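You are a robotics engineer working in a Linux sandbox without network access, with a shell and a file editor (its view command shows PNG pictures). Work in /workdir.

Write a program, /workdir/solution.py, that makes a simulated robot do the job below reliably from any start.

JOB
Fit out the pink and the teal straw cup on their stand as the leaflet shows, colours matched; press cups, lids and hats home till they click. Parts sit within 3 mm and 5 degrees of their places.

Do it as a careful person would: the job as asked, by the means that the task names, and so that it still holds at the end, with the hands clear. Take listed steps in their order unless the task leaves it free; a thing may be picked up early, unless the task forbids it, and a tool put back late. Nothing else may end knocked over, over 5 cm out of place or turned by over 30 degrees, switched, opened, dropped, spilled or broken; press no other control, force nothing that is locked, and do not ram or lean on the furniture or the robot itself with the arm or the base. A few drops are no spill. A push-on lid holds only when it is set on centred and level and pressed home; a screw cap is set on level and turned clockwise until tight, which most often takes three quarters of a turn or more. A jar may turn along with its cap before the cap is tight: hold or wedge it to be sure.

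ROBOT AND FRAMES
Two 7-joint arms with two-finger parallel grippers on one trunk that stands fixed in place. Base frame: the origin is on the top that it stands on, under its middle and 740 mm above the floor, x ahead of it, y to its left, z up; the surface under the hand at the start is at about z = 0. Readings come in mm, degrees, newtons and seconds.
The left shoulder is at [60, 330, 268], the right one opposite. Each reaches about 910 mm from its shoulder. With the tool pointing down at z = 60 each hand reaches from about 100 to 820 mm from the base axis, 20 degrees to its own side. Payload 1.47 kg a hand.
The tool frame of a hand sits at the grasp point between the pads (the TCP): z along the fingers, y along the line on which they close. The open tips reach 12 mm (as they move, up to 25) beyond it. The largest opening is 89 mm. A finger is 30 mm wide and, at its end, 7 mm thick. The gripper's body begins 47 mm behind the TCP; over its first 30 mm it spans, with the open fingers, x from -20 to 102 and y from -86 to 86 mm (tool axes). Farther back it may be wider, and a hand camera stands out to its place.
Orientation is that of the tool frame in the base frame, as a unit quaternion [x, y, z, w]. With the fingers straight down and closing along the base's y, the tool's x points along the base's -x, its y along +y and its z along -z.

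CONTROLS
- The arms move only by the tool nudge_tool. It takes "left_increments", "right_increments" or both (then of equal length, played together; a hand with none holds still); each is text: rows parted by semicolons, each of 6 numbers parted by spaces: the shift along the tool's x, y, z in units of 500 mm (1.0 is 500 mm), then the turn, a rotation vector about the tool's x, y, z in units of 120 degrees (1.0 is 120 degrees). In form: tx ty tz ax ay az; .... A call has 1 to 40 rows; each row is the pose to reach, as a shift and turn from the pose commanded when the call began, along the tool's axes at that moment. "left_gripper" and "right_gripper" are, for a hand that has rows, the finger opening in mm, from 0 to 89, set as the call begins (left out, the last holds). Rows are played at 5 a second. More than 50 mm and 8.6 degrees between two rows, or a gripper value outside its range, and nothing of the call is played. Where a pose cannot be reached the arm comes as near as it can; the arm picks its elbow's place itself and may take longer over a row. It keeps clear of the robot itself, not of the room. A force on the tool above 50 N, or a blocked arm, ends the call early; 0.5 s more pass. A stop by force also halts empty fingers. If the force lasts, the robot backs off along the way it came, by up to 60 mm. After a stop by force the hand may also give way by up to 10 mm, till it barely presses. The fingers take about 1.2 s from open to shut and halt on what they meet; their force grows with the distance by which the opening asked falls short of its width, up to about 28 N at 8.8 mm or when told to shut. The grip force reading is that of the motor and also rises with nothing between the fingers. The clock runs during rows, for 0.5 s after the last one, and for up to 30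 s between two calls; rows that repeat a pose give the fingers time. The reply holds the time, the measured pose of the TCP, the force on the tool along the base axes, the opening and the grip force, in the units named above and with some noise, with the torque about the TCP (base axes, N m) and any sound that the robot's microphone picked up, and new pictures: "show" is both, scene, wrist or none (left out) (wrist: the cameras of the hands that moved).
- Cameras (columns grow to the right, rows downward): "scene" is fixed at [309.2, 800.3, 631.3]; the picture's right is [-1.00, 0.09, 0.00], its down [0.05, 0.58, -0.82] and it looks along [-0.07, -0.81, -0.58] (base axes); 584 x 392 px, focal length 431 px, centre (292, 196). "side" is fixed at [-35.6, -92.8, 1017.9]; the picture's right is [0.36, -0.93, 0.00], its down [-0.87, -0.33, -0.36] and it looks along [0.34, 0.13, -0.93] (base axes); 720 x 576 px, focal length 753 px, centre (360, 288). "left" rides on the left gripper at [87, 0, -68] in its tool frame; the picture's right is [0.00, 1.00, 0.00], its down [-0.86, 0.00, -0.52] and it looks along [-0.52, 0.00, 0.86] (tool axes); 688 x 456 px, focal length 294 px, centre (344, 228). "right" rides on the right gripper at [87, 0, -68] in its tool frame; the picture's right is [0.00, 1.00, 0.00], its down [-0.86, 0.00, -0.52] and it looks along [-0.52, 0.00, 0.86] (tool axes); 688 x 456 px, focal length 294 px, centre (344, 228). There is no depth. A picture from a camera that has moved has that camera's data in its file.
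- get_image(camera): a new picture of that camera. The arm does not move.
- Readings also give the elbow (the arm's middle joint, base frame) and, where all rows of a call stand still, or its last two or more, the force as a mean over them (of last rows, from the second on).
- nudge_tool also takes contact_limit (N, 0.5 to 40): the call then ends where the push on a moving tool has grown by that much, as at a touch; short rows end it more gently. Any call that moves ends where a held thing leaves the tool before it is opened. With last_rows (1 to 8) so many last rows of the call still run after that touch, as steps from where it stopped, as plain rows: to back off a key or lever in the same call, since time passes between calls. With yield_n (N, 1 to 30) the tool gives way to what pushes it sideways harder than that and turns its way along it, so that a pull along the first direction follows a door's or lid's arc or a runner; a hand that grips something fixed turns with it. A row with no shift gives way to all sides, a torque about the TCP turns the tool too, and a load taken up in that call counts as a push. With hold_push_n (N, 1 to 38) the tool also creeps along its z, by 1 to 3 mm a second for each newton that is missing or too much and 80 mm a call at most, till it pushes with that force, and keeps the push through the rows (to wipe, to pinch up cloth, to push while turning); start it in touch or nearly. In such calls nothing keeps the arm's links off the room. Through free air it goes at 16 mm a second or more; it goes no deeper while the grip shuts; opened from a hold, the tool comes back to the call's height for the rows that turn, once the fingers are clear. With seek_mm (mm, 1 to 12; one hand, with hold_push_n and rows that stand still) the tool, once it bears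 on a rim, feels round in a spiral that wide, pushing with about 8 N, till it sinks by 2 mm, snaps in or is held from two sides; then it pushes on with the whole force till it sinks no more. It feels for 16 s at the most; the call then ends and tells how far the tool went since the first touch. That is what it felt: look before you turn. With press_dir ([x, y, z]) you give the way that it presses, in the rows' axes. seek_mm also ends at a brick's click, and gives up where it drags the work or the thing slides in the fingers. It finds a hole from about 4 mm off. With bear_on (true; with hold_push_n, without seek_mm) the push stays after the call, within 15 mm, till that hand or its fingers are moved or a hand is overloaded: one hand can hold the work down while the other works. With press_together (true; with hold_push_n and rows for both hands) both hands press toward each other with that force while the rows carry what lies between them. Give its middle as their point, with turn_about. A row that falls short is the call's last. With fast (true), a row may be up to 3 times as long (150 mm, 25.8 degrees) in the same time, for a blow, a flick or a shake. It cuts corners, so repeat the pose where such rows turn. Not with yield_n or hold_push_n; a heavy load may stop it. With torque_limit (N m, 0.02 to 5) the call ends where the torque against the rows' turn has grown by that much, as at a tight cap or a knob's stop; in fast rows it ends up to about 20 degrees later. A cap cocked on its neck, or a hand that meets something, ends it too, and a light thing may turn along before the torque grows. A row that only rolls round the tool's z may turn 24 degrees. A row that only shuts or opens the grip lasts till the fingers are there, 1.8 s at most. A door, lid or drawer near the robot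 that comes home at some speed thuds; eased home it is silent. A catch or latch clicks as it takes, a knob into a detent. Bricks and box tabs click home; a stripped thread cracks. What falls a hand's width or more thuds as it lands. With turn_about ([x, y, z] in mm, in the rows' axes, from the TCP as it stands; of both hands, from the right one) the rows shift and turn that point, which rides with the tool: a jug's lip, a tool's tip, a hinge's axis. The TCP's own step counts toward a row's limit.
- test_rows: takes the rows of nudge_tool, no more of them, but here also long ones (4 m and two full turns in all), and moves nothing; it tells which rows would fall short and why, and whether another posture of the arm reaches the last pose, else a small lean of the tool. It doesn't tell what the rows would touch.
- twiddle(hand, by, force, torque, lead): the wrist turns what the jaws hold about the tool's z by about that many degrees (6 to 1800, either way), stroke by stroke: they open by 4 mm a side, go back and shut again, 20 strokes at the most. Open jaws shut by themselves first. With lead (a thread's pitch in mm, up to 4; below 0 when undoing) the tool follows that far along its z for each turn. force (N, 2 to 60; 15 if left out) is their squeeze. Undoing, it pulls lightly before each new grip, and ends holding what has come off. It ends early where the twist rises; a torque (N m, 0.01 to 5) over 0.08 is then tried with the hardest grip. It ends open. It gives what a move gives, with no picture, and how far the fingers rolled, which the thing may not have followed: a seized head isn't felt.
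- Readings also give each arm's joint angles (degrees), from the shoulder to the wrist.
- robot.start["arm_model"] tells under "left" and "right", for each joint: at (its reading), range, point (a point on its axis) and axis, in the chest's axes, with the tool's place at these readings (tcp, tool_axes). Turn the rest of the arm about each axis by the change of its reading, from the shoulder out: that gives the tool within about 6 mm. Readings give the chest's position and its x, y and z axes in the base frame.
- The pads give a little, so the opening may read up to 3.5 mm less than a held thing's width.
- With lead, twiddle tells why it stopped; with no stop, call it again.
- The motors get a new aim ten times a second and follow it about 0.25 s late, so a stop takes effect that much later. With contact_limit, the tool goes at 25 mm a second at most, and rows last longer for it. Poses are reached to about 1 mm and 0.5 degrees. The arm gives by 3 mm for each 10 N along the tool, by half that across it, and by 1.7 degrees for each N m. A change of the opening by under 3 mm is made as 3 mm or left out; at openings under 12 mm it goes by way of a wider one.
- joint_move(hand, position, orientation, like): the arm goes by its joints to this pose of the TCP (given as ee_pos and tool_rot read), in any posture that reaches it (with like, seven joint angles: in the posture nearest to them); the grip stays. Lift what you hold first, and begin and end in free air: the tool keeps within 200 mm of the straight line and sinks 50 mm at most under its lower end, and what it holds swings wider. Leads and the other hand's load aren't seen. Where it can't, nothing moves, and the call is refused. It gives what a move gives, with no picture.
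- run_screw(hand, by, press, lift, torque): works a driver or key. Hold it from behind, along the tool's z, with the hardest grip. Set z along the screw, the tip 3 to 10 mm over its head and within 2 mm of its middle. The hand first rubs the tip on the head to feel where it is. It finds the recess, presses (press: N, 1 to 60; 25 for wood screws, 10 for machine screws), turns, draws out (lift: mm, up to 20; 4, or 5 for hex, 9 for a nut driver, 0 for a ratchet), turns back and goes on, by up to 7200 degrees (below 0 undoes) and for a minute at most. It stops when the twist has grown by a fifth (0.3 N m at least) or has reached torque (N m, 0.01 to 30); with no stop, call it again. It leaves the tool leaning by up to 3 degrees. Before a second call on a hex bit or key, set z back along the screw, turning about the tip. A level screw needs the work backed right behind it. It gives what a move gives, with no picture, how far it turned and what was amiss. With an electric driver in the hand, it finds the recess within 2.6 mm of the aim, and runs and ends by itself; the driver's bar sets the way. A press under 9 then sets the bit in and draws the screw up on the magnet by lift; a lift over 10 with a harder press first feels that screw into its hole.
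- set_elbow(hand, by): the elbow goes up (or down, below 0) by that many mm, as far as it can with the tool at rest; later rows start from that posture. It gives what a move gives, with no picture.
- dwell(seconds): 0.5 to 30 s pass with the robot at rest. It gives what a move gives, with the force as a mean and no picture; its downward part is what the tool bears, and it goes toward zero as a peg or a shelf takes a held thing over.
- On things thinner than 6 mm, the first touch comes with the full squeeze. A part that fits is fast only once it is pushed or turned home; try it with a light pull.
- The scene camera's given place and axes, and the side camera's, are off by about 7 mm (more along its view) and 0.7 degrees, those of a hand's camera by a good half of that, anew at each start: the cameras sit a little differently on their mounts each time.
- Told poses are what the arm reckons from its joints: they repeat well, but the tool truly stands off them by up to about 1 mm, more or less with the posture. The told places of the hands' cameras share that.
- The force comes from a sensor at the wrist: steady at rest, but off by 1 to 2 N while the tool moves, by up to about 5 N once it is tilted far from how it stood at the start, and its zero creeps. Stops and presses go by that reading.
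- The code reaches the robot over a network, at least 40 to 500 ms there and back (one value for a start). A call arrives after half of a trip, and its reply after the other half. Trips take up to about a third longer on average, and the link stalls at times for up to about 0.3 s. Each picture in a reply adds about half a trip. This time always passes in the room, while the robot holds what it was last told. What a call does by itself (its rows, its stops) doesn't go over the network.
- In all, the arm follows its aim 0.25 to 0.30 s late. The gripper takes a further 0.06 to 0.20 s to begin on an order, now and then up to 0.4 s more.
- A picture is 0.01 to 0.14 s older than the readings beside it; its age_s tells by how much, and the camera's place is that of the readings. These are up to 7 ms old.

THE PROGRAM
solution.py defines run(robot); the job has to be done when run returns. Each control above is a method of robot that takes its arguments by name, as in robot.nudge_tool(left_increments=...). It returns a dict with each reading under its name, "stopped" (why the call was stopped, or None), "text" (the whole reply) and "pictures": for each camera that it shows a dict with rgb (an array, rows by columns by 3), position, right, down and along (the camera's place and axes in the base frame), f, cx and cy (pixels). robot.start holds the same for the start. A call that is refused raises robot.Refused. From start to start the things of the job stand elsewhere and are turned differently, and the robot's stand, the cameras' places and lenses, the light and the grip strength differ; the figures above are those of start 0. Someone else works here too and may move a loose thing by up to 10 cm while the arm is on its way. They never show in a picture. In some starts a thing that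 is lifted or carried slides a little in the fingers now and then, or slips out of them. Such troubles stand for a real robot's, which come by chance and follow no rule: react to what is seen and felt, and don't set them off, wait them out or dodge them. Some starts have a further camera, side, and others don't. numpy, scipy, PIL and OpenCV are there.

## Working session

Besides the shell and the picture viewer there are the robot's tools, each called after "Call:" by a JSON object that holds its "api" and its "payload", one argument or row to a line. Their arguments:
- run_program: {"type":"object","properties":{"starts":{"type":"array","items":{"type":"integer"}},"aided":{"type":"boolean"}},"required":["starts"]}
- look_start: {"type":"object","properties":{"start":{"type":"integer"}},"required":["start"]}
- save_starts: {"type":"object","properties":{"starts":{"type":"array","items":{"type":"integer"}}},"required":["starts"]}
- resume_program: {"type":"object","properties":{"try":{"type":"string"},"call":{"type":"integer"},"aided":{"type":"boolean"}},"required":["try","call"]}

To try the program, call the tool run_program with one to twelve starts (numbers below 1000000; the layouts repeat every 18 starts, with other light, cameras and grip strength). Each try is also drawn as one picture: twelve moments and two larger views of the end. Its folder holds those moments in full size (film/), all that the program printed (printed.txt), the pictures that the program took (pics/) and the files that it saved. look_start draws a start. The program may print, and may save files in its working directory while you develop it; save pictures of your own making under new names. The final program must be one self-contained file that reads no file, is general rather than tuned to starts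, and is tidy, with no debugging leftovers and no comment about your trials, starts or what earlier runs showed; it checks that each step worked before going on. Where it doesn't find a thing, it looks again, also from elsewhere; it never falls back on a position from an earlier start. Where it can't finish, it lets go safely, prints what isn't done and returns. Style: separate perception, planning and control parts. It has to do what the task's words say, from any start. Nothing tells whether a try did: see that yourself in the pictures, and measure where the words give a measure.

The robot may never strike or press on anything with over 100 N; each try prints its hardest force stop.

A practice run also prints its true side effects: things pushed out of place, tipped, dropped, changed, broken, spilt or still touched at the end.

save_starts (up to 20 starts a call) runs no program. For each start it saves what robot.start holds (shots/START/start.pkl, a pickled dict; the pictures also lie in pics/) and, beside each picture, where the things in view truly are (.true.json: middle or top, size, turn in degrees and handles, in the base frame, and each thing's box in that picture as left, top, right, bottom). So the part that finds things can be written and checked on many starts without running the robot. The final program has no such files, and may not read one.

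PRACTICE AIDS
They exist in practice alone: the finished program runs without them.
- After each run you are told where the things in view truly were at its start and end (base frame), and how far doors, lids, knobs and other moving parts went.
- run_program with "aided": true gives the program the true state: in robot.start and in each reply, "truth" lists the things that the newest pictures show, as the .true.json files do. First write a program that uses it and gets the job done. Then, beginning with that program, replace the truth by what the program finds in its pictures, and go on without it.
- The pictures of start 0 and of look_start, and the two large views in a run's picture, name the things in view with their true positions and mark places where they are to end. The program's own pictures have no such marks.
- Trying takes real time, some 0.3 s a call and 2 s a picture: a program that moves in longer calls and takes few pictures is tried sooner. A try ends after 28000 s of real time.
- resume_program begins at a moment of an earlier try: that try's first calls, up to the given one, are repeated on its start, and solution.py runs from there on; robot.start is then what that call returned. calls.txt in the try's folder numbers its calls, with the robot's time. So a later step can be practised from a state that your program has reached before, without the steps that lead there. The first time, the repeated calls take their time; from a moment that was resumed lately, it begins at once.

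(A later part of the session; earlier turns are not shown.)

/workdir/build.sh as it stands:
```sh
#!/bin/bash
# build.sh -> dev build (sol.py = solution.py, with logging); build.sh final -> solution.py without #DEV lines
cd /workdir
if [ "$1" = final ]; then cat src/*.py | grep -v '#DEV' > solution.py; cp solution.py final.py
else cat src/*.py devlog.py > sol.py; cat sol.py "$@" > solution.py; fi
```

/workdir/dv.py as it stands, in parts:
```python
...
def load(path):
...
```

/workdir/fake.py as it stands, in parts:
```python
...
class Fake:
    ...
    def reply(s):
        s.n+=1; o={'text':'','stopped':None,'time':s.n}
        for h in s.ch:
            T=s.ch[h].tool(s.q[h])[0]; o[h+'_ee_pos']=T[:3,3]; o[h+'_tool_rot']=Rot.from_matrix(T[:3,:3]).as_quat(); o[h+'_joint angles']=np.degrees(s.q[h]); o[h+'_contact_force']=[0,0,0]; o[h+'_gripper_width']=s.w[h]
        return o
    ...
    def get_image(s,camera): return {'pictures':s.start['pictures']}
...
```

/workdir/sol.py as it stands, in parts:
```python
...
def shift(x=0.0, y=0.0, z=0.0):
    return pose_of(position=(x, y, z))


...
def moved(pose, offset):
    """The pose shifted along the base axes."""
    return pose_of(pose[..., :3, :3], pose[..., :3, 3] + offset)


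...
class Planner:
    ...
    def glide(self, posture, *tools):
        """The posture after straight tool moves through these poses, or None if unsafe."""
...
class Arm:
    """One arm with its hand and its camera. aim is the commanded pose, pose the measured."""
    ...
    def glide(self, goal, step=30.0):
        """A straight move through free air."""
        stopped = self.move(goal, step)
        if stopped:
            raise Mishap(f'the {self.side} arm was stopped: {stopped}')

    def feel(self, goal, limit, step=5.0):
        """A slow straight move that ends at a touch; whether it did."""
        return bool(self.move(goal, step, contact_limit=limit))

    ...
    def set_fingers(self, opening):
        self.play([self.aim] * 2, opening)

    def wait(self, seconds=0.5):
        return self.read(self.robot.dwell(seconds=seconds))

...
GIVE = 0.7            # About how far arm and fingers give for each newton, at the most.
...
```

```bash
cd /workdir; cat runs/023_start141/printed.txt; sed -n 114,135p runs/023_start141/dev.txt | cut -c1-250; awk -F'[# ]' '$2>=330 && $2<=385' runs/023_start141/replies.txt | cut -c1-330
```

```text
#348 touch True 1.3
#349 pressed 1.5 [0.4, -0.9, 1.4] 19.9 True
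#353 === GRASP <lidt [329.6, 348.8, 16.8] t0.0 h0>  cost 3.0 w56.8 open75 lean 8/8 grip [-5.7, -0.0, 27.7] cpu 209
#357 still <lidt [329.6, 348.8, 16.8] t0.0 h0> <lidt [330.4, 348.9, 16.7] t0.0 h0> [0.79/129]
#357 still <strawt [426.7, 467.0, 91.5] t0.3 h-3> <strawt [428.4, 468.7, 91.5] t0.3 h-3> [0.94/56]
#357 still <charm [244.8, 380.1, 21.2] t0.0 h29> <charm [245.0, 380.4, 21.1] t0.0 h29> [0.82/189]
#360 still <lidt [330.4, 348.9, 16.7] t0.0 h0> <lidt [330.1, 349.0, 17.0] t0.0 h0> [0.78/170]
#360 still <lidt [330.1, 349.0, 17.0] t0.0 h0> <lidt [330.2, 349.0, 17.0] t0.1 h0> [0.78/301]
#371 held [0.09, -0.21, 0.68, -0.32, -0.06, -0.14] [0.49/155] true [269.0, 56.0, 163.0] t0 y-163.0
#371 still <stand [336.5, 59.1, 12.2] t0.0 h-177> <stand [337.2, 58.5, 12.4] t0.0 h-177> [0.68/368]
#377 held [-0.32, 0.7, 0.33, 0.01, -0.23, 0.08] [0.41/262] true [269.0, 56.0, 163.0] t0 y-163.0
#377 lineup <lidt [269.4, 56.8, 164.1] t0.3 h-72> true [269.0, 56.0, 163.0] t0 y-163.0 [0.39/257] [0.64/821] [0.57/446] <cupt [269.7, 55.7, 78.0] t0.4 h-147> true [269.0, 56.0, 78.0] t0 y46.0
#380 felt 2.5
#383 pushed 1.5 True
#389 result <lidt [269.3, 56.0, 136.9] t0.3 h-72> true [269.0, 57.0, 136.0] t0 y-163.0 off [-0.61, -0.76, 0.61, 0.28, 0.06, 0.0] [0.47/294]
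#390 === GRASP <strawp [417.9, -257.7, 90.3] t0.1 h0>  cost 1.7 w8 open26 lean 0/0 grip [0.0, 0.0, 157.9] cpu 223
#395 still <strawp [417.9, -257.7, 90.3] t0.1 h0> <strawp [417.0, -257.7, 90.4] t0.1 h0> [0.75/84]
#395 still <charm [237.6, -170.0, 21.3] t0.1 h30> <charm [237.4, -169.3, 21.3] t0.1 h30> [0.59/175]
#397 still <strawp [417.0, -257.7, 90.4] t0.1 h0> <strawp [418.0, -259.6, 90.3] t0.1 h-0> [0.74/81]
#397 still <strawp [418.0, -259.6, 90.3] t0.1 h-0> <strawp [418.0, -259.5, 90.2] t0.1 h-0> [0.75/162]
#409 held [0.11, -0.13, 1.26, -0.04, 0.12, 0.0] [0.75/75] true [405.0, 63.0, 248.0] t0 y-42.0
#409 still <stand [336.9, 59.4, 12.5] t0.0 h-177> <stand [335.4, 59.9, 12.2] t0.0 h-177> [0.67/274]
#330 nudge_tool {'right_increments': '2 rows to [-0.7, 0.5, 12.2, 0.1, 1.5, 0.2]'} 641.4 [403.9, 62.7, 168.7] [-0.1, 0.4, 0.4] [-0.08, 0.0, -0.01] 56.3 24.0  ["right joints allow a turn about the tool's z of: [120.0, -260.0]"]
#331 dwell {'seconds': 0.5} 642.6 [403.8, 62.7, 168.8] [-0.1, 0.6, 0.5] [-0.1, 0.0, -0.01] 56.3 24.5  []
#332 nudge_tool {'right_increments': '5 rows to [-0.3, 0.0, 18.6, 0.0, 0.0, -0.0]', 'contact_limit': 4.0} 644.5 [404.4, 63.7, 157.2] [-0.4, 0.5, 1.1] [-0.12, -0.04, -0.01] 56.3 23.9 STOP stopped in row 5 (right hand): the force on the tool changed by as much as was asked; the commanded pose now lies on the row's line, as far alo
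#333 nudge_tool {'right_increments': '4 rows to [-0.1, 0.0, 7.9, 0.0, -0.0, 0.0]', 'contact_limit': 10.0} 646.2 [404.0, 63.4, 157.2] [-0.1, 0.6, 2.0] [-0.09, -0.03, -0.01] 56.3 24.1 STOP stopped in row 4 (right hand): the force on the tool changed by as much as was asked; the commanded pose now lies on the row's line, as far alo
#334 dwell {'seconds': 0.5} 647.4 [404.0, 63.4, 157.2] [0.0, 0.5, 1.9] [-0.08, -0.01, -0.02] 56.3 23.9  []
#335 nudge_tool {'right_increments': '1 rows to [0.0, -0.0, -0.1, 0.0, 0.0, 0.0]'} 648.4 [404.0, 63.4, 157.2] [0.0, 0.4, 2.1] [-0.07, 0.0, -0.02] 56.3 23.9  ["right joints allow a turn about the tool's z of: [120.0, -260.0]"]
#336 nudge_tool {'right_increments': '2 rows to [0.0, 0.0, 0.0, 0.0, 0.0, 0.0]', 'right_gripper': 65.8} 649.7 [403.6, 62.9, 156.8] [0.2, 0.3, 0.5] [-0.05, 0.03, -0.02] 65.5 0.1  ["right joints allow a turn about the tool's z of: [120.0, -260.0]"]
#337 nudge_tool {'right_increments': '5 rows to [1.1, -0.1, -50.0, 0.0, 0.0, 0.0]'} 651.4 [404.1, 62.9, 207.0] [-0.5, 0.3, 0.5] [-0.05, -0.07, -0.02] 65.5 0.0  ["right joints allow a turn about the tool's z of: [120.0, -260.0]"]
#338 dwell {'seconds': 0.5} 652.6 [403.9, 63.0, 206.5] [-0.1, 0.2, 0.2] [-0.04, -0.01, -0.02] 65.5 0.0  []
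#339 get_image {'camera': 'right'}  
#340 dwell {'seconds': 0.5} 654.1 [403.9, 63.0, 206.5] [-0.4, 0.5, 0.2] [-0.07, -0.06, -0.02] 65.5 0.0  []
#341 get_image {'camera': 'left'}  
#342 joint_move {'hand': 'right'} 659.6 [357.8, -303.0, 296.9] [-0.4, 0.5, 0.3] [-0.06, -0.07, 0.03] 65.5 0.0 [-15.1, -14.8, 28.7, 119.3, -9.6, 99.8, 146.8]  []
#343 nudge_tool {'left_increments': '2 rows to [0.0, 0.0, 0.0, 0.0, 0.0, 0.0]', 'left_gripper': 30.0} 661.6 [404.8, 180.4, 230.2] [-0.4, -1.0, -0.4] [0.13, -0.08, 0.02] 29.7 0.1  ["left joints allow a turn about the tool's z of: [250.0, -120.0]"]
#344 joint_move {'hand': 'left'} 663.6 [404.8, 63.8, 197.5] [0.3, -0.2, 0.1] [0.04, 0.01, 0.01] 29.7 0.1 [-19.6, -8.2, 55.5, 127.2, 8.0, 57.5, 61.3]  []
#345 dwell {'seconds': 0.5} 664.8 [405.1, 64.5, 197.7] [0.1, -0.4, -0.4] [0.07, 0.0, 0.01] 29.7 0.0  []
#346 get_image {'camera': 'left'}  
#347 nudge_tool {'left_increments': '1 rows to [-0.2, 0.9, -0.0, -0.0, 0.0, -0.0]'} 666.9 [405.2, 63.4, 197.6] [0.4, -0.2, -0.3] [0.04, 0.03, 0.01] 29.7 0.1  ["left joints allow a turn about the tool's z of: [240.0, -150.0]"]
#348 nudge_tool {'left_increments': '7 rows to [0.0, 0.0, 34.0, -0.0, 0.0, -0.0]', 'contact_limit': 4.0} 669.1 [406.2, 63.2, 171.7] [-0.1, -0.1, 0.6] [0.04, -0.02, 0.01] 29.7 0.1 STOP stopped in row 7 (left hand): the force on the tool changed by as much as was asked; the commanded pose now lies on the row's line, as far along a
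#349 nudge_tool {'left_increments': '10 rows to [0.0, 0.0, 18.2, 0.0, 0.0, 0.0]', 'contact_limit': 26} 671.5 [406.6, 61.8, 171.9] [0.4, -0.9, 1.4] [0.04, -0.01, 0.01] 19.9 0.4 STOP stopped in row 9 (left hand): the force on the tool changed by as much as was asked; the commanded pose now lies on the row's line, as far along as t
#350 dwell {'seconds': 0.5} 672.7 [405.7, 63.3, 171.7] [0.1, -0.1, 0.3] [0.02, -0.01, 0.02] 30.1 0.0  []
#351 nudge_tool {'left_increments': '1 rows to [0.0, 0.0, -0.1, 0.0, 0.0, 0.0]'} 673.7 [405.7, 63.2, 171.7] [-0.2, 0.0, 0.3] [0.02, -0.03, 0.02] 30.1 0.1  ["left joints allow a turn about the tool's z of: [240.0, -150.0]"]
#352 nudge_tool {'left_increments': '2 rows to [0.0, 0.0, 0.0, 0.0, 0.0, 0.0]', 'left_gripper': 30.0} 674.9 [405.7, 63.2, 171.7] [-0.1, 0.2, 0.3] [-0.01, -0.03, 0.02] 30.1 0.0  ["left joints allow a turn about the tool's z of: [240.0, -150.0]"]
#353 nudge_tool {'left_increments': '3 rows to [0.0, 0.0, -25.7, -0.0, 0.0, -0.0]'} 676.2 [405.9, 63.0, 197.6] [0.0, 0.1, -0.2] [0.01, -0.02, 0.01] 30.1 0.0  ["left joints allow a turn about the tool's z of: [240.0, -150.0]"]
#354 nudge_tool {'left_increments': '2 rows to [0.0, 0.0, 0.0, 0.0, 0.0, 0.0]', 'left_gripper': 74.8} 679.8 [405.7, 63.0, 197.3] [0.2, 0.1, -0.3] [0.0, 0.0, 0.01] 74.9 0.1  ["left joints allow a turn about the tool's z of: [240.0, -150.0]"]
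#355 joint_move {'hand': 'left'} 682.5 [333.6, 346.9, 168.7] [0.1, -0.1, 0.2] [0.02, -0.01, 0.01] 74.9 0.0 [-25.8, -32.3, 23.9, 153.2, 9.0, 63.9, 139.6]  []
#356 dwell {'seconds': 0.5} 683.7 [333.8, 346.7, 168.8] [0.4, -0.3, 0.0] [0.05, 0.02, 0.01] 74.9 0.0  []
#357 get_image {'camera': 'left'}  
#358 nudge_tool {'left_increments': '3 rows to [-12.3, 0.0, 87.3, -0.0, 0.0, -0.0]'} 685.4 [333.8, 346.5, 81.1] [0.3, -0.2, -0.1] [0.05, 0.03, 0.03] 74.9 0.0  ["left joints allow a turn about the tool's z of: [360.0, -70.0]"]
#359 dwell {'seconds': 0.5} 686.6 [333.7, 346.4, 81.0] [0.5, -0.3, 0.0] [0.05, 0.05, 0.03] 74.9 0.0  []
#360 get_image {'camera': 'left'}  
#361 nudge_tool {'left_increments': '1 rows to [-0.4, 0.5, 4.8, -0.0, -0.0, -0.0]'} 688.0 [334.3, 347.4, 75.9] [0.6, 0.0, -0.2] [0.01, 0.06, 0.03] 74.9 0.0  ["left joints allow a turn about the tool's z of: [360.0, -70.0]"]
#362 nudge_tool {'left_increments': '9 rows to [0.0, 0.0, 40.0, 0.0, 0.0, 0.0]', 'contact_limit': 5.0} 690.5 [328.6, 349.8, 36.0] [0.1, 0.3, 0.0] [-0.03, -0.01, 0.03] 74.9 0.1  ["left joints allow a turn about the tool's z of: [330.0, -30.0]"]
#363 dwell {'seconds': 0.5} 691.7 [328.7, 349.8, 36.3] [0.2, 0.0, -0.1] [0.01, 0.0, 0.02] 74.9 0.2  []
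#364 nudge_tool {'left_increments': '2 rows to [0.0, 0.0, 0.0, 0.0, 0.0, 0.0]', 'left_gripper': 46.8} 693.5 [328.7, 349.8, 36.3] [0.1, 0.1, 0.4] [-0.01, 0.01, 0.02] 56.7 26.3  ["left joints allow a turn about the tool's z of: [330.0, -30.0]"]
#365 dwell {'seconds': 0.5} 694.7 [328.7, 349.8, 36.3] [0.3, -0.1, 0.5] [0.01, 0.03, 0.02] 56.7 25.7  []
#366 nudge_tool {'left_increments': '11 rows to [7.0, -0.0, -49.5, 0.0, 0.0, 0.0]', 'contact_limit': 14} 697.7 [329.0, 349.8, 86.3] [0.2, -0.2, -0.2] [0.03, 0.01, 0.01] 56.7 25.7  ["left joints allow a turn about the tool's z of: [360.0, -70.0]"]
#367 nudge_tool {'left_increments': '4 rows to [12.8, -0.0, -91.1, 0.0, 0.0, 0.0]'} 699.3 [328.2, 349.8, 178.2] [0.5, -0.1, -0.2] [0.01, 0.04, 0.02] 56.7 25.6  ["left joints allow a turn about the tool's z of: [360.0, -90.0]"]
#368 joint_move {'hand': 'left'} 700.8 [339.7, 205.8, 232.1] [0.3, 0.1, -0.3] [-0.02, 0.02, 0.02] 56.7 25.8 [-0.8, -30.0, 24.6, 140.8, 6.3, 73.0, 131.9]  []
#369 joint_move {'hand': 'left'} 702.3 [269.3, 57.0, 181.7] [0.3, -0.1, -0.7] [0.01, 0.02, 0.03] 56.7 25.5 [23.9, -19.3, 30.2, 141.0, 4.2, 61.5, 127.9]  []
#370 dwell {'seconds': 0.5} 703.5 [270.0, 57.5, 182.0] [0.4, -0.1, -0.4] [0.02, 0.03, 0.02] 56.7 26.1  []
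#371 get_image {'camera': 'left'}  
#372 nudge_tool {'right_increments': '2 rows to [0.0, 0.0, 0.0, 0.0, 0.0, 0.0]', 'right_gripper': 89.0} 708.7 [358.0, -302.8, 296.8] [-0.4, 0.5, 0.4] [-0.04, -0.07, 0.03] 88.5 0.0  ["right joints allow a turn about the tool's z of: [30.0, -330.0]"]
#373 joint_move {'hand': 'right'} 711.8 [328.1, -45.1, 229.8] [-0.3, 0.4, 0.4] [-0.09, -0.05, -0.02] 88.5 0.0 [-4.1, -17.1, 29.1, 136.7, 47.8, 71.5, 62.3]  []
#374 dwell {'seconds': 0.5} 713.0 [328.1, -45.3, 229.7] [0.1, 0.5, 0.6] [-0.11, -0.01, 0.01] 88.5 0.0  []
#375 get_image {'camera': 'left'}  
#376 dwell {'seconds': 0.5} 714.5 [328.1, -45.3, 229.7] [-0.1, 0.5, 0.7] [-0.11, -0.03, 0.0] 88.5 0.0  []
#377 get_image {'camera': 'right'}  
#378 nudge_tool {'left_increments': '2 rows to [-3.5, 0.4, 14.3, -0.2, 0.2, -0.0]'} 723.4 [270.0, 56.5, 167.5] [0.2, 0.0, -0.2] [0.0, 0.01, 0.02] 56.7 25.6  ["left joints allow a turn about the tool's z of: [320.0, -80.0]"]
#379 dwell {'seconds': 0.5} 724.6 [269.9, 56.5, 167.7] [0.3, 0.0, -0.2] [0.0, 0.01, 0.03] 56.7 25.8  []
#380 nudge_tool {'left_increments': '5 rows to [-2.5, 0.1, 18.4, 0.0, 0.0, -0.0]', 'contact_limit': 4.0} 726.3 [270.0, 56.5, 156.8] [-0.2, 0.6, 1.1] [0.02, 0.04, 0.02] 56.7 25.7 STOP stopped in row 5 (left hand): the force on the tool changed by as much as was asked; the commanded pose now lies on the row's line, as far along as
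#381 nudge_tool {'left_increments': '5 rows to [-1.3, 0.0, 9.3, 0.0, 0.0, 0.0]', 'contact_limit': 10.0} 728.0 [270.3, 55.4, 155.7] [-0.8, 0.3, -1.8] [0.06, 0.11, 0.02] 56.7 25.8 STOP stopped in row 5 (left hand): the force on the tool changed by as much as was asked; the commanded pose now lies on the row's line, as far along as
#382 dwell {'seconds': 0.5} 729.2 [270.1, 56.6, 155.8] [-0.1, -0.1, -1.9] [0.01, 0.08, 0.02] 56.7 26.1  []
#383 nudge_tool {'left_increments': '1 rows to [0.0, -0.0, -0.1, 0.0, 0.0, 0.0]'} 730.1 [270.1, 56.7, 155.8] [0.0, -0.1, -2.1] [-0.01, 0.09, 0.02] 56.7 25.9  ["left joints allow a turn about the tool's z of: [310.0, -80.0]"]
#384 nudge_tool {'left_increments': '2 rows to [0.0, 0.0, 0.0, 0.0, 0.0, 0.0]', 'left_gripper': 65.8} 731.5 [270.2, 56.6, 156.7] [0.2, 0.1, -0.4] [-0.01, 0.0, 0.02] 66.1 0.0  ["left joints allow a turn about the tool's z of: [310.0, -80.0]"]
#385 nudge_tool {'left_increments': '5 rows to [7.2, -0.1, -49.5, 0.0, 0.0, 0.0]'} 733.3 [270.3, 56.7, 206.3] [0.4, 0.2, -0.4] [-0.02, 0.03, 0.02] 66.1 0.0  ["left joints allow a turn about the tool's z of: [320.0, -80.0]"]
```

```bash
cd /workdir; for n in 332 333 348 349 350 381; do grep "^#$n " runs/023_start141/replies.txt | cut -c150-1200; echo; done; python - <<'E'
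import pickle
v=pickle.load(open('runs/023_start141/views.pkl','rb'))
for x in v:
    if x['call']>=300:
        t=[t for t in x['truth'] if t['name'] in('pink cup lid','pink glitter cup','pink handle ring')]
        if t: print(x['call'],[(a['name'][5:],a['centre'],a['tilt']) for a in t])
E
grep -h -o "heard[^']*" runs/023_start*/replies.txt | sed 's/[0-9.]\+/N/g' | sort | uniq -c
```

```text
 [-0.12, -0.04, -0.01] 56.3 23.9 STOP stopped in row 5 (right hand): the force on the tool changed by as much as was asked; the commanded pose now lies on the row's line, as far along as the tool got ["right joints allow a turn about the tool's z of: [120.0, -260.0]", "stopped in row 5 (right hand): the force on the tool changed by as much as was asked; the commanded pose now lies on the row's line, as far along as the tool got"]

 [-0.09, -0.03, -0.01] 56.3 24.1 STOP stopped in row 4 (right hand): the force on the tool changed by as much as was asked; the commanded pose now lies on the row's line, as far along as the tool got ["right joints allow a turn about the tool's z of: [120.0, -260.0]", "stopped in row 4 (right hand): the force on the tool changed by as much as was asked; the commanded pose now lies on the row's line, as far along as the tool got"]

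 [0.04, -0.02, 0.01] 29.7 0.1 STOP stopped in row 7 (left hand): the force on the tool changed by as much as was asked; the commanded pose now lies on the row's line, as far along as the tool got ["left joints allow a turn about the tool's z of: [240.0, -150.0]", 'heard: snap', "stopped in row 7 (left hand): the force on the tool changed by as much as was asked; the commanded pose now lies on the row's line, as far along as the tool got"]

.04, -0.01, 0.01] 19.9 0.4 STOP stopped in row 9 (left hand): the force on the tool changed by as much as was asked; the commanded pose now lies on the row's line, as far along as the tool got ["left joints allow a turn about the tool's z of: [240.0, -150.0]", "stopped in row 9 (left hand): the force on the tool changed by as much as was asked; the commanded pose now lies on the row's line, as far along as the tool got"]



[0.06, 0.11, 0.02] 56.7 25.8 STOP stopped in row 5 (left hand): the force on the tool changed by as much as was asked; the commanded pose now lies on the row's line, as far along as the tool got ["left joints allow a turn about the tool's z of: [310.0, -80.0]", 'heard: snap', "stopped in row 5 (left hand): the force on the tool changed by as much as was asked; the commanded pose now lies on the row's line, as far along as the tool got"]

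302 [('handle ring', [405.0, 63.0, 100.0], 0), ('glitter cup', [405.0, 63.0, 78.0], 0), ('cup lid', [315.0, -96.0, 17.0], 0)]
304 [('handle ring', [405.0, 63.0, 100.0], 0), ('glitter cup', [405.0, 63.0, 78.0], 0), ('cup lid', [315.0, -96.0, 17.0], 0)]
310 [('handle ring', [405.0, 63.0, 100.0], 0), ('glitter cup', [405.0, 63.0, 78.0], 0), ('cup lid', [315.0, -96.0, 17.0], 0)]
313 [('handle ring', [405.0, 63.0, 100.0], 0), ('glitter cup', [405.0, 63.0, 78.0], 0), ('cup lid', [315.0, -96.0, 17.0], 0)]
323 [('handle ring', [405.0, 63.0, 100.0], 0), ('glitter cup', [405.0, 63.0, 78.0], 0), ('cup lid', [405.0, 63.0, 161.0], 0)]
327 [('handle ring', [405.0, 63.0, 100.0], 0), ('glitter cup', [405.0, 63.0, 78.0], 0), ('cup lid', [405.0, 63.0, 161.0], 0)]
329 [('handle ring', [405.0, 63.0, 100.0], 0), ('glitter cup', [405.0, 63.0, 78.0], 0), ('cup lid', [405.0, 63.0, 161.0], 0)]
339 [('handle ring', [405.0, 63.0, 100.0], 0), ('glitter cup', [405.0, 63.0, 78.0], 0), ('cup lid', [405.0, 63.0, 138.0], 0)]
341 [('handle ring', [405.0, 63.0, 100.0], 0), ('glitter cup', [405.0, 63.0, 78.0], 0), ('cup lid', [405.0, 63.0, 138.0], 0)]
346 [('handle ring', [405.0, 63.0, 100.0], 0), ('glitter cup', [405.0, 63.0, 78.0], 0), ('cup lid', [405.0, 63.0, 138.0], 0)]
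357 [('handle ring', [405.0, 63.0, 100.0], 0), ('glitter cup', [405.0, 63.0, 78.0], 0), ('cup lid', [405.0, 63.0, 138.0], 0)]
360 [('handle ring', [405.0, 63.0, 100.0], 0), ('glitter cup', [405.0, 63.0, 78.0], 0), ('cup lid', [405.0, 63.0, 138.0], 0)]
371 [('handle ring', [405.0, 63.0, 100.0], 0), ('glitter cup', [405.0, 63.0, 78.0], 0), ('cup lid', [405.0, 63.0, 138.0], 0)]
375 [('handle ring', [405.0, 63.0, 100.0], 0), ('glitter cup', [405.0, 63.0, 78.0], 0), ('cup lid', [405.0, 63.0, 138.0], 0)]
377 [('handle ring', [405.0, 63.0, 100.0], 0), ('glitter cup', [405.0, 63.0, 78.0], 0), ('cup lid', [405.0, 63.0, 138.0], 0)]
387 [('handle ring', [405.0, 63.0, 100.0], 0), ('glitter cup', [405.0, 63.0, 78.0], 0), ('cup lid', [405.0, 63.0, 138.0], 0)]
389 [('handle ring', [405.0, 63.0, 100.0], 0), ('glitter cup', [405.0, 63.0, 78.0], 0), ('cup lid', [405.0, 63.0, 138.0], 0)]
395 [('handle ring', [405.0, 63.0, 100.0], 0), ('glitter cup', [405.0, 63.0, 78.0], 0), ('cup lid', [405.0, 63.0, 138.0], 0)]
397 [('handle ring', [405.0, 63.0, 100.0], 0), ('glitter cup', [405.0, 63.0, 78.0], 0), ('cup lid', [405.0, 63.0, 138.0], 0)]
409 [('handle ring', [405.0, 63.0, 100.0], 0), ('glitter cup', [405.0, 63.0, 78.0], 0), ('cup lid', [405.0, 63.0, 138.0], 0)]
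413 [('handle ring', [405.0, 63.0, 100.0], 0), ('glitter cup', [405.0, 63.0, 78.0], 0), ('cup lid', [405.0, 63.0, 138.0], 0)]
415 [('handle ring', [405.0, 63.0, 100.0], 0), ('glitter cup', [405.0, 63.0, 78.0], 0), ('cup lid', [405.0, 63.0, 138.0], 0)]
422 [('handle ring', [405.0, 63.0, 100.0], 0), ('glitter cup', [405.0, 63.0, 78.0], 0), ('cup lid', [405.0, 63.0, 138.0], 0)]
424 [('handle ring', [405.0, 63.0, 100.0], 0), ('glitter cup', [405.0, 63.0, 78.0], 0), ('cup lid', [405.0, 63.0, 138.0], 0)]
430 [('handle ring', [405.0, 63.0, 100.0], 0), ('glitter cup', [405.0, 63.0, 78.0], 0), ('cup lid', [405.0, 63.0, 138.0], 0)]
432 [('handle ring', [405.0, 63.0, 100.0], 0), ('glitter cup', [405.0, 63.0, 78.0], 0), ('cup lid', [405.0, 63.0, 138.0], 0)]
444 [('handle ring', [405.0, 63.0, 100.0], 0), ('glitter cup', [405.0, 63.0, 78.0], 0), ('cup lid', [405.0, 63.0, 138.0], 0)]
448 [('handle ring', [405.0, 63.0, 100.0], 0), ('glitter cup', [405.0, 63.0, 78.0], 0), ('cup lid', [405.0, 63.0, 138.0], 0)]
450 [('handle ring', [405.0, 63.0, 100.0], 0), ('glitter cup', [405.0, 63.0, 78.0], 0), ('cup lid', [405.0, 63.0, 138.0], 0)]
457 [('handle ring', [405.0, 63.0, 100.0], 0), ('glitter cup', [405.0, 63.0, 78.0], 0), ('cup lid', [405.0, 63.0, 138.0], 0)]
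459 [('handle ring', [405.0, 63.0, 100.0], 0), ('glitter cup', [405.0, 63.0, 78.0], 0), ('cup lid', [405.0, 63.0, 138.0], 0)]
464 [('handle ring', [405.0, 63.0, 100.0], 0), ('glitter cup', [405.0, 63.0, 78.0], 0), ('cup lid', [405.0, 63.0, 138.0], 0)]
467 [('handle ring', [405.0, 63.0, 100.0], 0), ('glitter cup', [405.0, 63.0, 78.0], 0), ('cup lid', [405.0, 63.0, 138.0], 0)]
477 [('handle ring', [405.0, 63.0, 100.0], 0), ('glitter cup', [405.0, 63.0, 78.0], 0), ('cup lid', [405.0, 63.0, 138.0], 0)]
481 [('handle ring', [405.0, 63.0, 100.0], 0), ('glitter cup', [405.0, 63.0, 78.0], 0), ('cup lid', [405.0, 63.0, 138.0], 0)]
483 [('handle ring', [405.0, 63.0, 100.0], 0), ('glitter cup', [405.0, 63.0, 78.0], 0), ('cup lid', [405.0, 63.0, 138.0], 0)]
490 [('handle ring', [405.0, 63.0, 100.0], 0), ('glitter cup', [405.0, 63.0, 78.0], 0), ('cup lid', [405.0, 63.0, 138.0], 0)]
492 [('handle ring', [405.0, 63.0, 100.0], 0), ('glitter cup', [405.0, 63.0, 78.0], 0), ('cup lid', [405.0, 63.0, 138.0], 0)]
498 [('handle ring', [405.0, 63.0, 100.0], 0), ('glitter cup', [405.0, 63.0, 78.0], 0), ('cup lid', [405.0, 63.0, 138.0], 0)]
501 [('handle ring', [405.0, 63.0, 100.0], 0), ('glitter cup', [405.0, 63.0, 78.0], 0), ('cup lid', [405.0, 63.0, 138.0], 0)]
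516 [('handle ring', [405.0, 63.0, 100.0], 0), ('glitter cup', [405.0, 63.0, 78.0], 0), ('cup lid', [405.0, 63.0, 138.0], 0)]
520 [('handle ring', [405.0, 63.0, 100.0], 0), ('glitter cup', [405.0, 63.0, 78.0], 0), ('cup lid', [405.0, 63.0, 138.0], 0)]
522 [('handle ring', [405.0, 63.0, 100.0], 0), ('glitter cup', [405.0, 63.0, 78.0], 0), ('cup lid', [405.0, 63.0, 138.0], 0)]
529 [('handle ring', [405.0, 63.0, 100.0], 0), ('glitter cup', [405.0, 63.0, 78.0], 0), ('cup lid', [405.0, 63.0, 138.0], 0)]
531 [('handle ring', [405.0, 63.0, 100.0], 0), ('glitter cup', [405.0, 63.0, 78.0], 0), ('cup lid', [405.0, 63.0, 138.0], 0)]
537 [('handle ring', [405.0, 63.0, 100.0], 0), ('glitter cup', [405.0, 63.0, 78.0], 0), ('cup lid', [405.0, 63.0, 138.0], 0)]
540 [('handle ring', [405.0, 63.0, 100.0], 0), ('glitter cup', [405.0, 63.0, 78.0], 0), ('cup lid', [405.0, 63.0, 138.0], 0)]
551 [('handle ring', [405.0, 63.0, 100.0], 0), ('glitter cup', [405.0, 63.0, 78.0], 0), ('cup lid', [405.0, 63.0, 138.0], 0)]
556 [('handle ring', [405.0, 63.0, 100.0], 0), ('glitter cup', [405.0, 63.0, 78.0], 0), ('cup lid', [405.0, 63.0, 138.0], 0)]
558 [('handle ring', [405.0, 63.0, 100.0], 0), ('glitter cup', [405.0, 63.0, 78.0], 0), ('cup lid', [405.0, 63.0, 138.0], 0)]
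568 [('handle ring', [405.0, 63.0, 100.0], 0), ('glitter cup', [405.0, 63.0, 78.0], 0), ('cup lid', [405.0, 63.0, 138.0], 0)]
570 [('handle ring', [405.0, 63.0, 100.0], 0), ('glitter cup', [405.0, 63.0, 78.0], 0), ('cup lid', [405.0, 63.0, 138.0], 0)]
577 [('handle ring', [405.0, 63.0, 100.0], 0), ('glitter cup', [405.0, 63.0, 78.0], 0), ('cup lid', [405.0, 63.0, 138.0], 0)]
580 [('handle ring', [405.0, 63.0, 100.0], 0), ('glitter cup', [405.0, 63.0, 78.0], 0), ('cup lid', [405.0, 63.0, 138.0], 0)]
590 [('handle ring', [405.0, 63.0, 100.0], 0), ('glitter cup', [405.0, 63.0, 78.0], 0), ('cup lid', [405.0, 63.0, 138.0], 0)]
594 [('handle ring', [405.0, 63.0, 100.0], 0), ('glitter cup', [405.0, 63.0, 78.0], 0), ('cup lid', [405.0, 63.0, 138.0], 0)]
596 [('handle ring', [405.0, 63.0, 100.0], 0), ('glitter cup', [405.0, 63.0, 78.0], 0), ('cup lid', [405.0, 63.0, 138.0], 0)]
606 [('handle ring', [405.0, 63.0, 100.0], 0), ('glitter cup', [405.0, 63.0, 78.0], 0), ('cup lid', [405.0, 63.0, 138.0], 0)]
608 [('handle ring', [405.0, 63.0, 100.0], 0), ('glitter cup', [405.0, 63.0, 78.0], 0), ('cup lid', [405.0, 63.0, 138.0], 0)]
     54 heard: snap
      2 heard: thud
```

```bash
cd /workdir; for s in 126 138 128 133 141 131 134 139 143; do echo -n "$s: "; grep "heard: snap" runs/023_start$s/replies.txt | cut -d' ' -f1 | tr '\n' ' '; echo; done; grep -n -E '^ *(347|348|349|350)\b' runs/023_start141/calls.txt | cut -c1-200; head -3 runs/023_start141/calls.txt; cat x4.py | head -30; grep -h -E 'pushed|touch|pressed|felt' runs/023_start*/dev.txt | awk '{$1="";print}' | grep -E 'touch|pressed' | cut -c1-60 | head -70
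```

```text
126: #155 #206 #313 #352 #536 #605 
138: #179 #232 #343 #381 #626 #669 
128: #184 #243 #350 #389 #577 #629 
133: #200 #252 #361 #400 #658 #737 
141: #170 #230 #348 #381 #562 #599 
131: #164 #218 #323 #361 #612 #686 
134: #179 #225 #328 #365 #548 #591 
139: #175 #226 #330 #366 #587 #649 
143: #152 #206 #312 #349 #545 #593 
347:347 671.5 s nudge_tool
348:348 672.7 s dwell
349:349 673.7 s nudge_tool
350:350 674.9 s nudge_tool
1 1.7 s joint_move
2 3.3 s joint_move
3 4.8 s joint_move

def run(robot):
    job = Job(robot); w = job.right; a = w.arm; rng = np.random.default_rng(1); out = []
    job.world.safe_height = 0
    for opening in (31, 89):
        a.set_fingers(opening)
        for k in range(14):
            for _ in range(200):
                az = rng.uniform(-20, 70); lean = rng.uniform(0, 65); side = rng.uniform(-60, 60); roll = rng.uniform(-180, 180)
                frame = shift(60, -330) @ turn(Z, az)
                R = turn(Z, side) @ turn(Y, lean) @ turn(Z, -side) @ turn(Y, 180) @ turn(Z, roll)
                T = frame @ shift(300, 0, 300) @ R
                q, c = w.planner.postures(np.array([T, frame @ shift(150, 0, 60) @ R]))
                if np.isfinite(c).all():
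                    q0 = w.planner.glide(q[1], frame @ shift(260, 0, 60) @ R, T)
                    if q0 is not None: break
            try:
                for p in w.planner.route(q0): a.swing(p)
            except Exception as e: continue
            for z in (25, 50, 90, 140, 200):
              for dr in (-25, 0, 25):
                poses = [frame @ shift(r, 0, z) @ R @ turn(Z, dr) for r in [260, *np.arange(230, 74, -4)][:40]]
                t = robot.test_rows(**a.rows(poses))['text']
                out.append((opening, np.array(poses), t))
            pickle.dump(out, open('probe.pkl', 'wb'))
 touch True -0.3
 pressed -1.7 [-0.3, 0.2, 2.0] 48.4 True
 touch True -0.4
 pressed -1.9 [-0.1, -0.5, 1.8] 48.7 True
 touch True 0.0
 touch True -0.3
 touch True 0.1
 touch True 0.2
 pressed -1.3 [-2.2, -0.3, 3.6] 48.8 True
 touch True -0.1
 pressed -1.1 [-1.6, -0.2, 2.8] 48.4 True
 touch True -0.2
 pressed -1.3 [0.2, 0.4, 1.4] 48.7 True
 touch True 0.1
 pressed -1.0 [-1.0, 1.1, 2.5] 48.3 True
 touch True -0.1
 touch True -0.1
 touch True -0.5
 touch True -1.0
 touch True 0.0
 touch True -0.7
 touch True -0.2
 pressed -1.8 [-1.3, 1.5, 3.0] 48.9 True
 touch True -0.5
 pressed -1.9 [-0.8, 1.0, 2.6] 48.3 True
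 touch True -0.6
 pressed -1.2 [-0.6, 0.9, 2.1] 48.8 True
 touch True -0.3
 pressed -1.0 [0.0, 1.9, 3.3] 48.5 True
 touch True -0.3
 pressed -1.3 [-1.9, 1.0, 2.5] 47.9 True
 touch True -0.4
 pressed -2.1 [-1.6, 1.6, 2.3] 48.8 True
 touch True 0.4
 pressed -0.8 [-2.2, 1.0, 3.0] 48.3 True
 touch True 0.2
 pressed -1.2 [-0.8, 1.8, 2.3] 48.9 True
 touch True -0.2
 pressed -8.0 [-2.9, 1.2, 20.3] 17.3 True
 touch True -0.4
 touch True -0.2
 touch True -0.1
 touch True -0.3
 touch True -0.1
 touch True -0.3
 touch True -0.0
 pressed -1.2 [-1.2, -0.2, 2.0] 48.3 True
 touch True 0.2
 pressed -0.9 [-0.9, 0.6, 2.8] 48.6 True
 touch True 1.3
 pressed 1.5 [0.4, -0.9, 1.4] 19.9 True
 touch True 0.7
 pressed -0.7 [-1.0, 1.0, 3.1] 48.1 True
 touch True -0.5
 pressed -1.4 [-1.2, 1.3, 2.3] 48.7 True
```

```bash
cd /workdir; grep -l 'pressed -8.0' runs/023_start*/dev.txt; grep -B8 -A6 'pressed -8.0' runs/023_start*/dev.txt | cut -d/ -f3 | cut -c1-220; sed -n 343,348p runs/023_start141/calls.txt
cat > xa.py <<'E'

def run(robot):
    a = Arm(robot, 'left')
    def lid(tag):
        r = robot.get_image(camera='left'); r2 = robot.get_image(camera='scene')
        print(tag, a.pose[:3,3], a.width, a.clicked, [(t['name'], t['centre'], t['tilt']) for t in r2['truth'] + r['truth'] if t['name'] in ('pink cup lid', 'pink glitter cup')][:2])
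    lid('start')
    a.wait(); lid('wait')
    for f in (8, 14, 26):
        a.feel(a.aim @ shift(z=GIVE*f), f, 2); print(a.reply['text'].count('snap'), a.force); lid(f'press {f}')
        a.wait(); lid('after')
E
./build.sh xa.py
```

```text
runs/023_start139/dev.txt
dev.txt-#561 held [-3.57, 0.11, 2.71, -0.33, -4.14, -0.14] [0.35
dev.txt-#561 lineup <hatp [365.8, -12.4, 229.8] t4.9 h-169> true [366.0, -13.0, 229.0] t7 y93.0 [0.37
dev.txt-#566 held [3.3, -0.09, -2.96, 0.29, 5.08, 0.16] [0.35
dev.txt-#566 lineup <hatp [375.2, -12.5, 223.8] t7.4 h-169> true [371.0, -12.0, 226.0] t2 y93.0 [0.34
dev.txt-#570 felt 6.6
dev.txt-#573 pushed -3.0 False
dev.txt-#579 result <hatp [364.1, -10.7, 199.2] t2.1 h-169> true [364.0, -11.0, 198.0] t4 y95.0 off [-1.19, -0.76, 0.26, 0.32, -0.55, -0.0] [0.49
dev.txt-#586 touch True -0.2
dev.txt:#588 pressed -8.0 [-2.9, 1.2, 20.3] 17.3 True
dev.txt-#592 lean -6.4 -2.4 true [364.0, -11.0, 199.0] t4 y83.0 true [368.0, -9.0, 136.0] t0 y-42.0
dev.txt-#597 touch True -0.4
dev.txt-#602 lean -3.4 1.8 true [366.0, -9.0, 199.0] t1 y83.0 true [368.0, -9.0, 136.0] t0 y-42.0
dev.txt-#607 touch True -0.2
dev.txt-#612 lean 0.9 2.3 true [369.0, -9.0, 199.0] t0 y84.0 true [368.0, -9.0, 136.0] t0 y-42.0
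dev.txt-#617 touch True -0.1
343 664.8 s dwell
344 665.0 s get_image
345 666.9 s nudge_tool
346 669.1 s nudge_tool
347 671.5 s nudge_tool
348 672.7 s dwell
```

Call:
{"api": "resume_program", "payload": {
  "try": "023_start141",
  "call": 346,
  "aided": true
}}

```text
start 141: the program ran to its end; ended at 683 s after 23 calls; force stops 0; side effects: sc lid pink is still touched; picture: runs/024_start141/film.png
truly, at the start (base frame, mm): white cup stand middle [336.0, 60.0, 13.0], turned -177.0 degrees; pink cup boot middle [231.0, -74.0, 21.0], turned -12.0 degrees; pink handle ring middle [413.0, -120.0, 40.0], turned -90.0 degrees; pink straw middle [418.0, -260.0, 91.0], turned -90.0 degrees; snowflake charm middle [238.0, -170.0, 21.0], turned -90.0 degrees; teal cup boot middle [231.0, 279.0, 21.0], turned -53.0 degrees; teal handle ring middle [419.0, 328.0, 40.0], turned -91.0 degrees; teal straw middle [426.0, 467.0, 91.0], turned -91.0 degrees; snowflake charm middle [245.0, 380.0, 21.0], turned -91.0 degrees; pink glitter cup middle [360.0, -234.0, 35.0], turned 68.0 degrees; pink cup lid middle [315.0, -96.0, 17.0], turned 82.0 degrees; pink straw hat middle [315.0, -34.0, 7.0], turned 134.0 degrees; teal glitter cup middle [364.0, 457.0, 35.0], turned 160.0 degrees; teal cup lid middle [329.0, 349.0, 17.0], turned -91.0 degrees; teal straw hat middle [219.0, 431.0, 15.0], turned 160.0 degrees; leaflet middle [589.0, 148.0, 133.0], turned -89.0 degrees
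truly, at the end (base frame, mm): white cup stand middle [336.0, 60.0, 13.0], turned -177.0 degrees; pink cup boot middle [405.0, 63.0, 29.0], turned 36.0 degrees; pink handle ring middle [405.0, 62.0, 100.0], turned 3.0 degrees; pink straw middle [418.0, -260.0, 91.0], turned -90.0 degrees; snowflake charm middle [238.0, -170.0, 21.0], turned -90.0 degrees; teal cup boot middle [269.0, 56.0, 29.0], turned -65.0 degrees; teal handle ring middle [269.0, 56.0, 100.0], turned -177.0 degrees; teal straw middle [426.0, 467.0, 91.0], turned -91.0 degrees; snowflake charm middle [245.0, 380.0, 21.0], turned -91.0 degrees; pink glitter cup middle [405.0, 63.0, 78.0], turned 29.0 degrees; pink cup lid middle [405.0, 63.0, 136.0], turned 100.0 degrees; pink straw hat middle [315.0, -34.0, 7.0], turned 134.0 degrees; teal glitter cup middle [269.0, 56.0, 78.0], turned 46.0 degrees; teal cup lid middle [329.0, 349.0, 17.0], turned -91.0 degrees; teal straw hat middle [219.0, 431.0, 15.0], turned 160.0 degrees; leaflet middle [589.0, 148.0, 133.0], turned -89.0 degrees
start [405.9  63.2 170.3] 29.7 False [('pink glitter cup', [405.0, 63.0, 78.0], 0), ('pink cup lid', [405.0, 63.0, 136.0], 0)]
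wait [406.   63.2 170.4] 29.7 False [('pink glitter cup', [405.0, 63.0, 78.0], 0), ('pink cup lid', [405.0, 63.0, 136.0], 0)]
0 [-0.2  0.1  0.6]
press 8 [406.6  63.2 170.4] 29.7 False [('pink glitter cup', [405.0, 63.0, 78.0], 0), ('pink cup lid', [405.0, 63.0, 136.0], 0)]
after [405.6  62.7 170.6] 29.7 False [('pink glitter cup', [405.0, 63.0, 78.0], 0), ('pink cup lid', [405.0, 63.0, 136.0], 0)]
0 [-0.2  0.2  0.8]
press 14 [406.6  62.5 170.5] 29.7 False [('pink glitter cup', [405.0, 63.0, 78.0], 0), ('pink cup lid', [405.0, 63.0, 136.0], 0)]
after [405.4  63.4 170.5] 29.7 False [('pink glitter cup', [405.0, 63.0, 78.0], 0), ('pink cup lid', [405.0, 63.0, 136.0], 0)]
0 [ 0.8 -1.   2. ]
press 26 [407.2  61.9 171. ] 20.3 False [('pink glitter cup', [405.0, 63.0, 78.0], 0), ('pink cup lid', [405.0, 63.0, 136.0], 0)]
after [405.7  63.4 170.5] 30.1 False [('pink glitter cup', [405.0, 63.0, 78.0], 0), ('pink cup lid', [405.0, 63.0, 136.0], 0)]
```

```bash
cd /workdir; cat > xa.py <<'E'

def run(robot):
    a = Arm(robot, 'left')
    def lid(tag):
        r = robot.get_image(camera='left')
        print(tag, a.pose[:3,3], a.width, a.clicked, [(t['centre'][2], t['tilt']) for t in r['truth'] if t['name'] in ('pink cup lid', 'pink glitter cup')][:2])
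    lid('start')
    top = a.aim
    a.glide(top @ shift(z=18))
    top = a.aim
    for step, f in [(1,2),(2,2),(3,2),(3.5,3),(4,3),(4.5,3),(5,3),(5,4),(5,5),(5,6),(5,8),(5,10),(5,12)]:
        a.feel(top @ shift(z=16), f, step); lid(f'touch {step} {f}')
        if a.clicked: break
        a.glide(top)
    a.feel(a.aim @ shift(z=GIVE*26), 26, 2); a.wait(); lid('pressed')
    a.glide(top); lid('end')
E
./build.sh xa.py
```

```text
(no output)
```

Call:
{"api": "resume_program", "payload": {
  "try": "023_start141",
  "call": 345,
  "aided": true
}}

```text
start 141: the program ran to its end; ended at 712 s after 46 calls; force stops 0; side effects: none; picture: runs/025_start141/film.png
truly, at the start (base frame, mm): white cup stand middle [336.0, 60.0, 13.0], turned -177.0 degrees; pink cup boot middle [231.0, -74.0, 21.0], turned -12.0 degrees; pink handle ring middle [413.0, -120.0, 40.0], turned -90.0 degrees; pink straw middle [418.0, -260.0, 91.0], turned -90.0 degrees; snowflake charm middle [238.0, -170.0, 21.0], turned -90.0 degrees; teal cup boot middle [231.0, 279.0, 21.0], turned -53.0 degrees; teal handle ring middle [419.0, 328.0, 40.0], turned -91.0 degrees; teal straw middle [426.0, 467.0, 91.0], turned -91.0 degrees; snowflake charm middle [245.0, 380.0, 21.0], turned -91.0 degrees; pink glitter cup middle [360.0, -234.0, 35.0], turned 68.0 degrees; pink cup lid middle [315.0, -96.0, 17.0], turned 82.0 degrees; pink straw hat middle [315.0, -34.0, 7.0], turned 134.0 degrees; teal glitter cup middle [364.0, 457.0, 35.0], turned 160.0 degrees; teal cup lid middle [329.0, 349.0, 17.0], turned -91.0 degrees; teal straw hat middle [219.0, 431.0, 15.0], turned 160.0 degrees; leaflet middle [589.0, 148.0, 133.0], turned -89.0 degrees
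truly, at the end (base frame, mm): white cup stand middle [336.0, 60.0, 13.0], turned -177.0 degrees; pink cup boot middle [405.0, 63.0, 29.0], turned 36.0 degrees; pink handle ring middle [405.0, 62.0, 100.0], turned 3.0 degrees; pink straw middle [418.0, -260.0, 91.0], turned -90.0 degrees; snowflake charm middle [238.0, -170.0, 21.0], turned -90.0 degrees; teal cup boot middle [269.0, 56.0, 29.0], turned -65.0 degrees; teal handle ring middle [269.0, 56.0, 100.0], turned -177.0 degrees; teal straw middle [426.0, 467.0, 91.0], turned -91.0 degrees; snowflake charm middle [245.0, 380.0, 21.0], turned -91.0 degrees; pink glitter cup middle [405.0, 63.0, 78.0], turned 29.0 degrees; pink cup lid middle [405.0, 63.0, 136.0], turned 100.0 degrees; pink straw hat middle [315.0, -34.0, 7.0], turned 134.0 degrees; teal glitter cup middle [269.0, 56.0, 78.0], turned 46.0 degrees; teal cup lid middle [329.0, 349.0, 17.0], turned -91.0 degrees; teal straw hat middle [219.0, 431.0, 15.0], turned 160.0 degrees; leaflet middle [589.0, 148.0, 133.0], turned -89.0 degrees
start [405.5  63.  196.9] 29.7 False [(78.0, 0), (136.0, 0)]
touch 1 2 [405.8  63.1 170.4] 29.7 False [(78.0, 0), (136.0, 0)]
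touch 2 2 [406.   63.  170.6] 29.7 False [(78.0, 0), (136.0, 0)]
touch 3 2 [406.   62.9 170.6] 29.7 False [(78.0, 0), (136.0, 0)]
touch 3.5 3 [406.   63.3 170.5] 29.7 False [(78.0, 0), (136.0, 0)]
touch 4 3 [406.   63.2 170.3] 29.7 False [(78.0, 0), (136.0, 0)]
touch 4.5 3 [406.1  63.3 170.4] 29.7 False [(78.0, 0), (136.0, 0)]
touch 5 3 [406.   63.2 170.6] 29.7 False [(78.0, 0), (136.0, 0)]
touch 5 4 [405.8  63.  170.6] 29.7 False [(78.0, 0), (136.0, 0)]
touch 5 5 [405.9  63.3 170.3] 29.7 False [(78.0, 0), (136.0, 0)]
touch 5 6 [406.2  63.2 170.5] 29.7 False [(78.0, 0), (136.0, 0)]
touch 5 8 [406.3  63.2 170.5] 29.7 False [(78.0, 0), (136.0, 0)]
touch 5 10 [405.5  62.7 170.4] 29.7 False [(78.0, 0), (136.0, 0)]
touch 5 12 [406.4  62.7 170.5] 29.7 False [(78.0, 0), (136.0, 0)]
pressed [407.2  61.6 170.1] 30.8 False [(77.0, 1), (136.0, 0)]
end [405.6  63.2 178.7] 29.7 False [(78.0, 0), (136.0, 0)]
```

```bash
cd /workdir; cat > xa.py <<'E'

def run(robot):
    a = Arm(robot, 'right')
    def lid(tag):
        r = robot.get_image(camera='right')
        print(tag, a.pose[:3,3], a.width, a.clicked, [(t['centre'][2], t['tilt']) for t in r['truth'] if t['name'] in ('pink cup lid',)][:2])
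    lid('start')
    a.set_fingers(66)
    a.glide(moved(a.aim, Z * 25), 12)
    a.set_fingers(30)
    top = a.aim
    for step, f in [(1,2),(2,2),(2,5),(2,7),(2,9),(3,7),(4,5),(5,3),(5,4),(5,5),(5,6),(5,8),(5,10),(5,12),(5,15)]:
        a.feel(top @ shift(z=24), f, step); lid(f'touch {step} {f}')
        if a.clicked: break
        a.glide(top)
    a.feel(a.aim @ shift(z=GIVE*26), 26, 2); a.wait(); lid('pressed')
    a.glide(top); lid('end')
E
./build.sh xa.py
```

```text
(no output)
```

Call:
{"api": "resume_program", "payload": {
  "try": "023_start141",
  "call": 329,
  "aided": true
}}

```text
start 141: the program ran to its end; ended at 687 s after 32 calls; force stops 0; side effects: none; picture: runs/026_start141/film.png
truly, at the start (base frame, mm): white cup stand middle [336.0, 60.0, 13.0], turned -177.0 degrees; pink cup boot middle [231.0, -74.0, 21.0], turned -12.0 degrees; pink handle ring middle [413.0, -120.0, 40.0], turned -90.0 degrees; pink straw middle [418.0, -260.0, 91.0], turned -90.0 degrees; snowflake charm middle [238.0, -170.0, 21.0], turned -90.0 degrees; teal cup boot middle [231.0, 279.0, 21.0], turned -53.0 degrees; teal handle ring middle [419.0, 328.0, 40.0], turned -91.0 degrees; teal straw middle [426.0, 467.0, 91.0], turned -91.0 degrees; snowflake charm middle [245.0, 380.0, 21.0], turned -91.0 degrees; pink glitter cup middle [360.0, -234.0, 35.0], turned 68.0 degrees; pink cup lid middle [315.0, -96.0, 17.0], turned 82.0 degrees; pink straw hat middle [315.0, -34.0, 7.0], turned 134.0 degrees; teal glitter cup middle [364.0, 457.0, 35.0], turned 160.0 degrees; teal cup lid middle [329.0, 349.0, 17.0], turned -91.0 degrees; teal straw hat middle [219.0, 431.0, 15.0], turned 160.0 degrees; leaflet middle [589.0, 148.0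, 133.0], turned -89.0 degrees
truly, at the end (base frame, mm): white cup stand middle [336.0, 60.0, 13.0], turned -177.0 degrees; pink cup boot middle [404.0, 63.0, 29.0], turned 36.0 degrees; pink handle ring middle [404.0, 63.0, 100.0], turned 3.0 degrees; pink straw middle [418.0, -260.0, 91.0], turned -90.0 degrees; snowflake charm middle [238.0, -170.0, 21.0], turned -90.0 degrees; teal cup boot middle [269.0, 56.0, 29.0], turned -65.0 degrees; teal handle ring middle [269.0, 56.0, 100.0], turned -177.0 degrees; teal straw middle [426.0, 467.0, 91.0], turned -91.0 degrees; snowflake charm middle [245.0, 380.0, 21.0], turned -91.0 degrees; pink glitter cup middle [404.0, 63.0, 78.0], turned 29.0 degrees; pink cup lid middle [405.0, 64.0, 138.0], turned 101.0 degrees; pink straw hat middle [315.0, -34.0, 7.0], turned 134.0 degrees; teal glitter cup middle [269.0, 56.0, 78.0], turned 46.0 degrees; teal cup lid middle [329.0, 349.0, 17.0], turned -91.0 degrees; teal straw hat middle [219.0, 431.0, 15.0], turned 160.0 degrees; leaflet middle [589.0, 148.0, 133.0], turned -89.0 degrees
start [403.8  62.9 169.1] 56.3 False [(149.0, 2)]
touch 1 2 [404.5  63.6 172. ] 29.7 False [(138.0, 0)]
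touch 2 2 [404.2  63.  171.9] 29.7 False [(138.0, 0)]
touch 2 5 [404.4  63.5 171.6] 29.7 False [(137.0, 0)]
touch 2 7 [404.7  63.3 171.7] 29.7 False [(137.0, 0)]
touch 2 9 [404.4  63.6 171.8] 29.7 False [(137.0, 0)]
touch 3 7 [404.5  63.  171.8] 29.7 False [(137.0, 0)]
touch 4 5 [404.5  63.6 171.8] 29.7 False [(137.0, 0)]
touch 5 3 [404.7  62.8 171.9] 29.7 True [(138.0, 0)]
pressed [404.2  63.6 172.2] 30.4 True [(138.0, 0)]
end [403.4  62.9 193.3] 30.4 True [(138.0, 0)]
```

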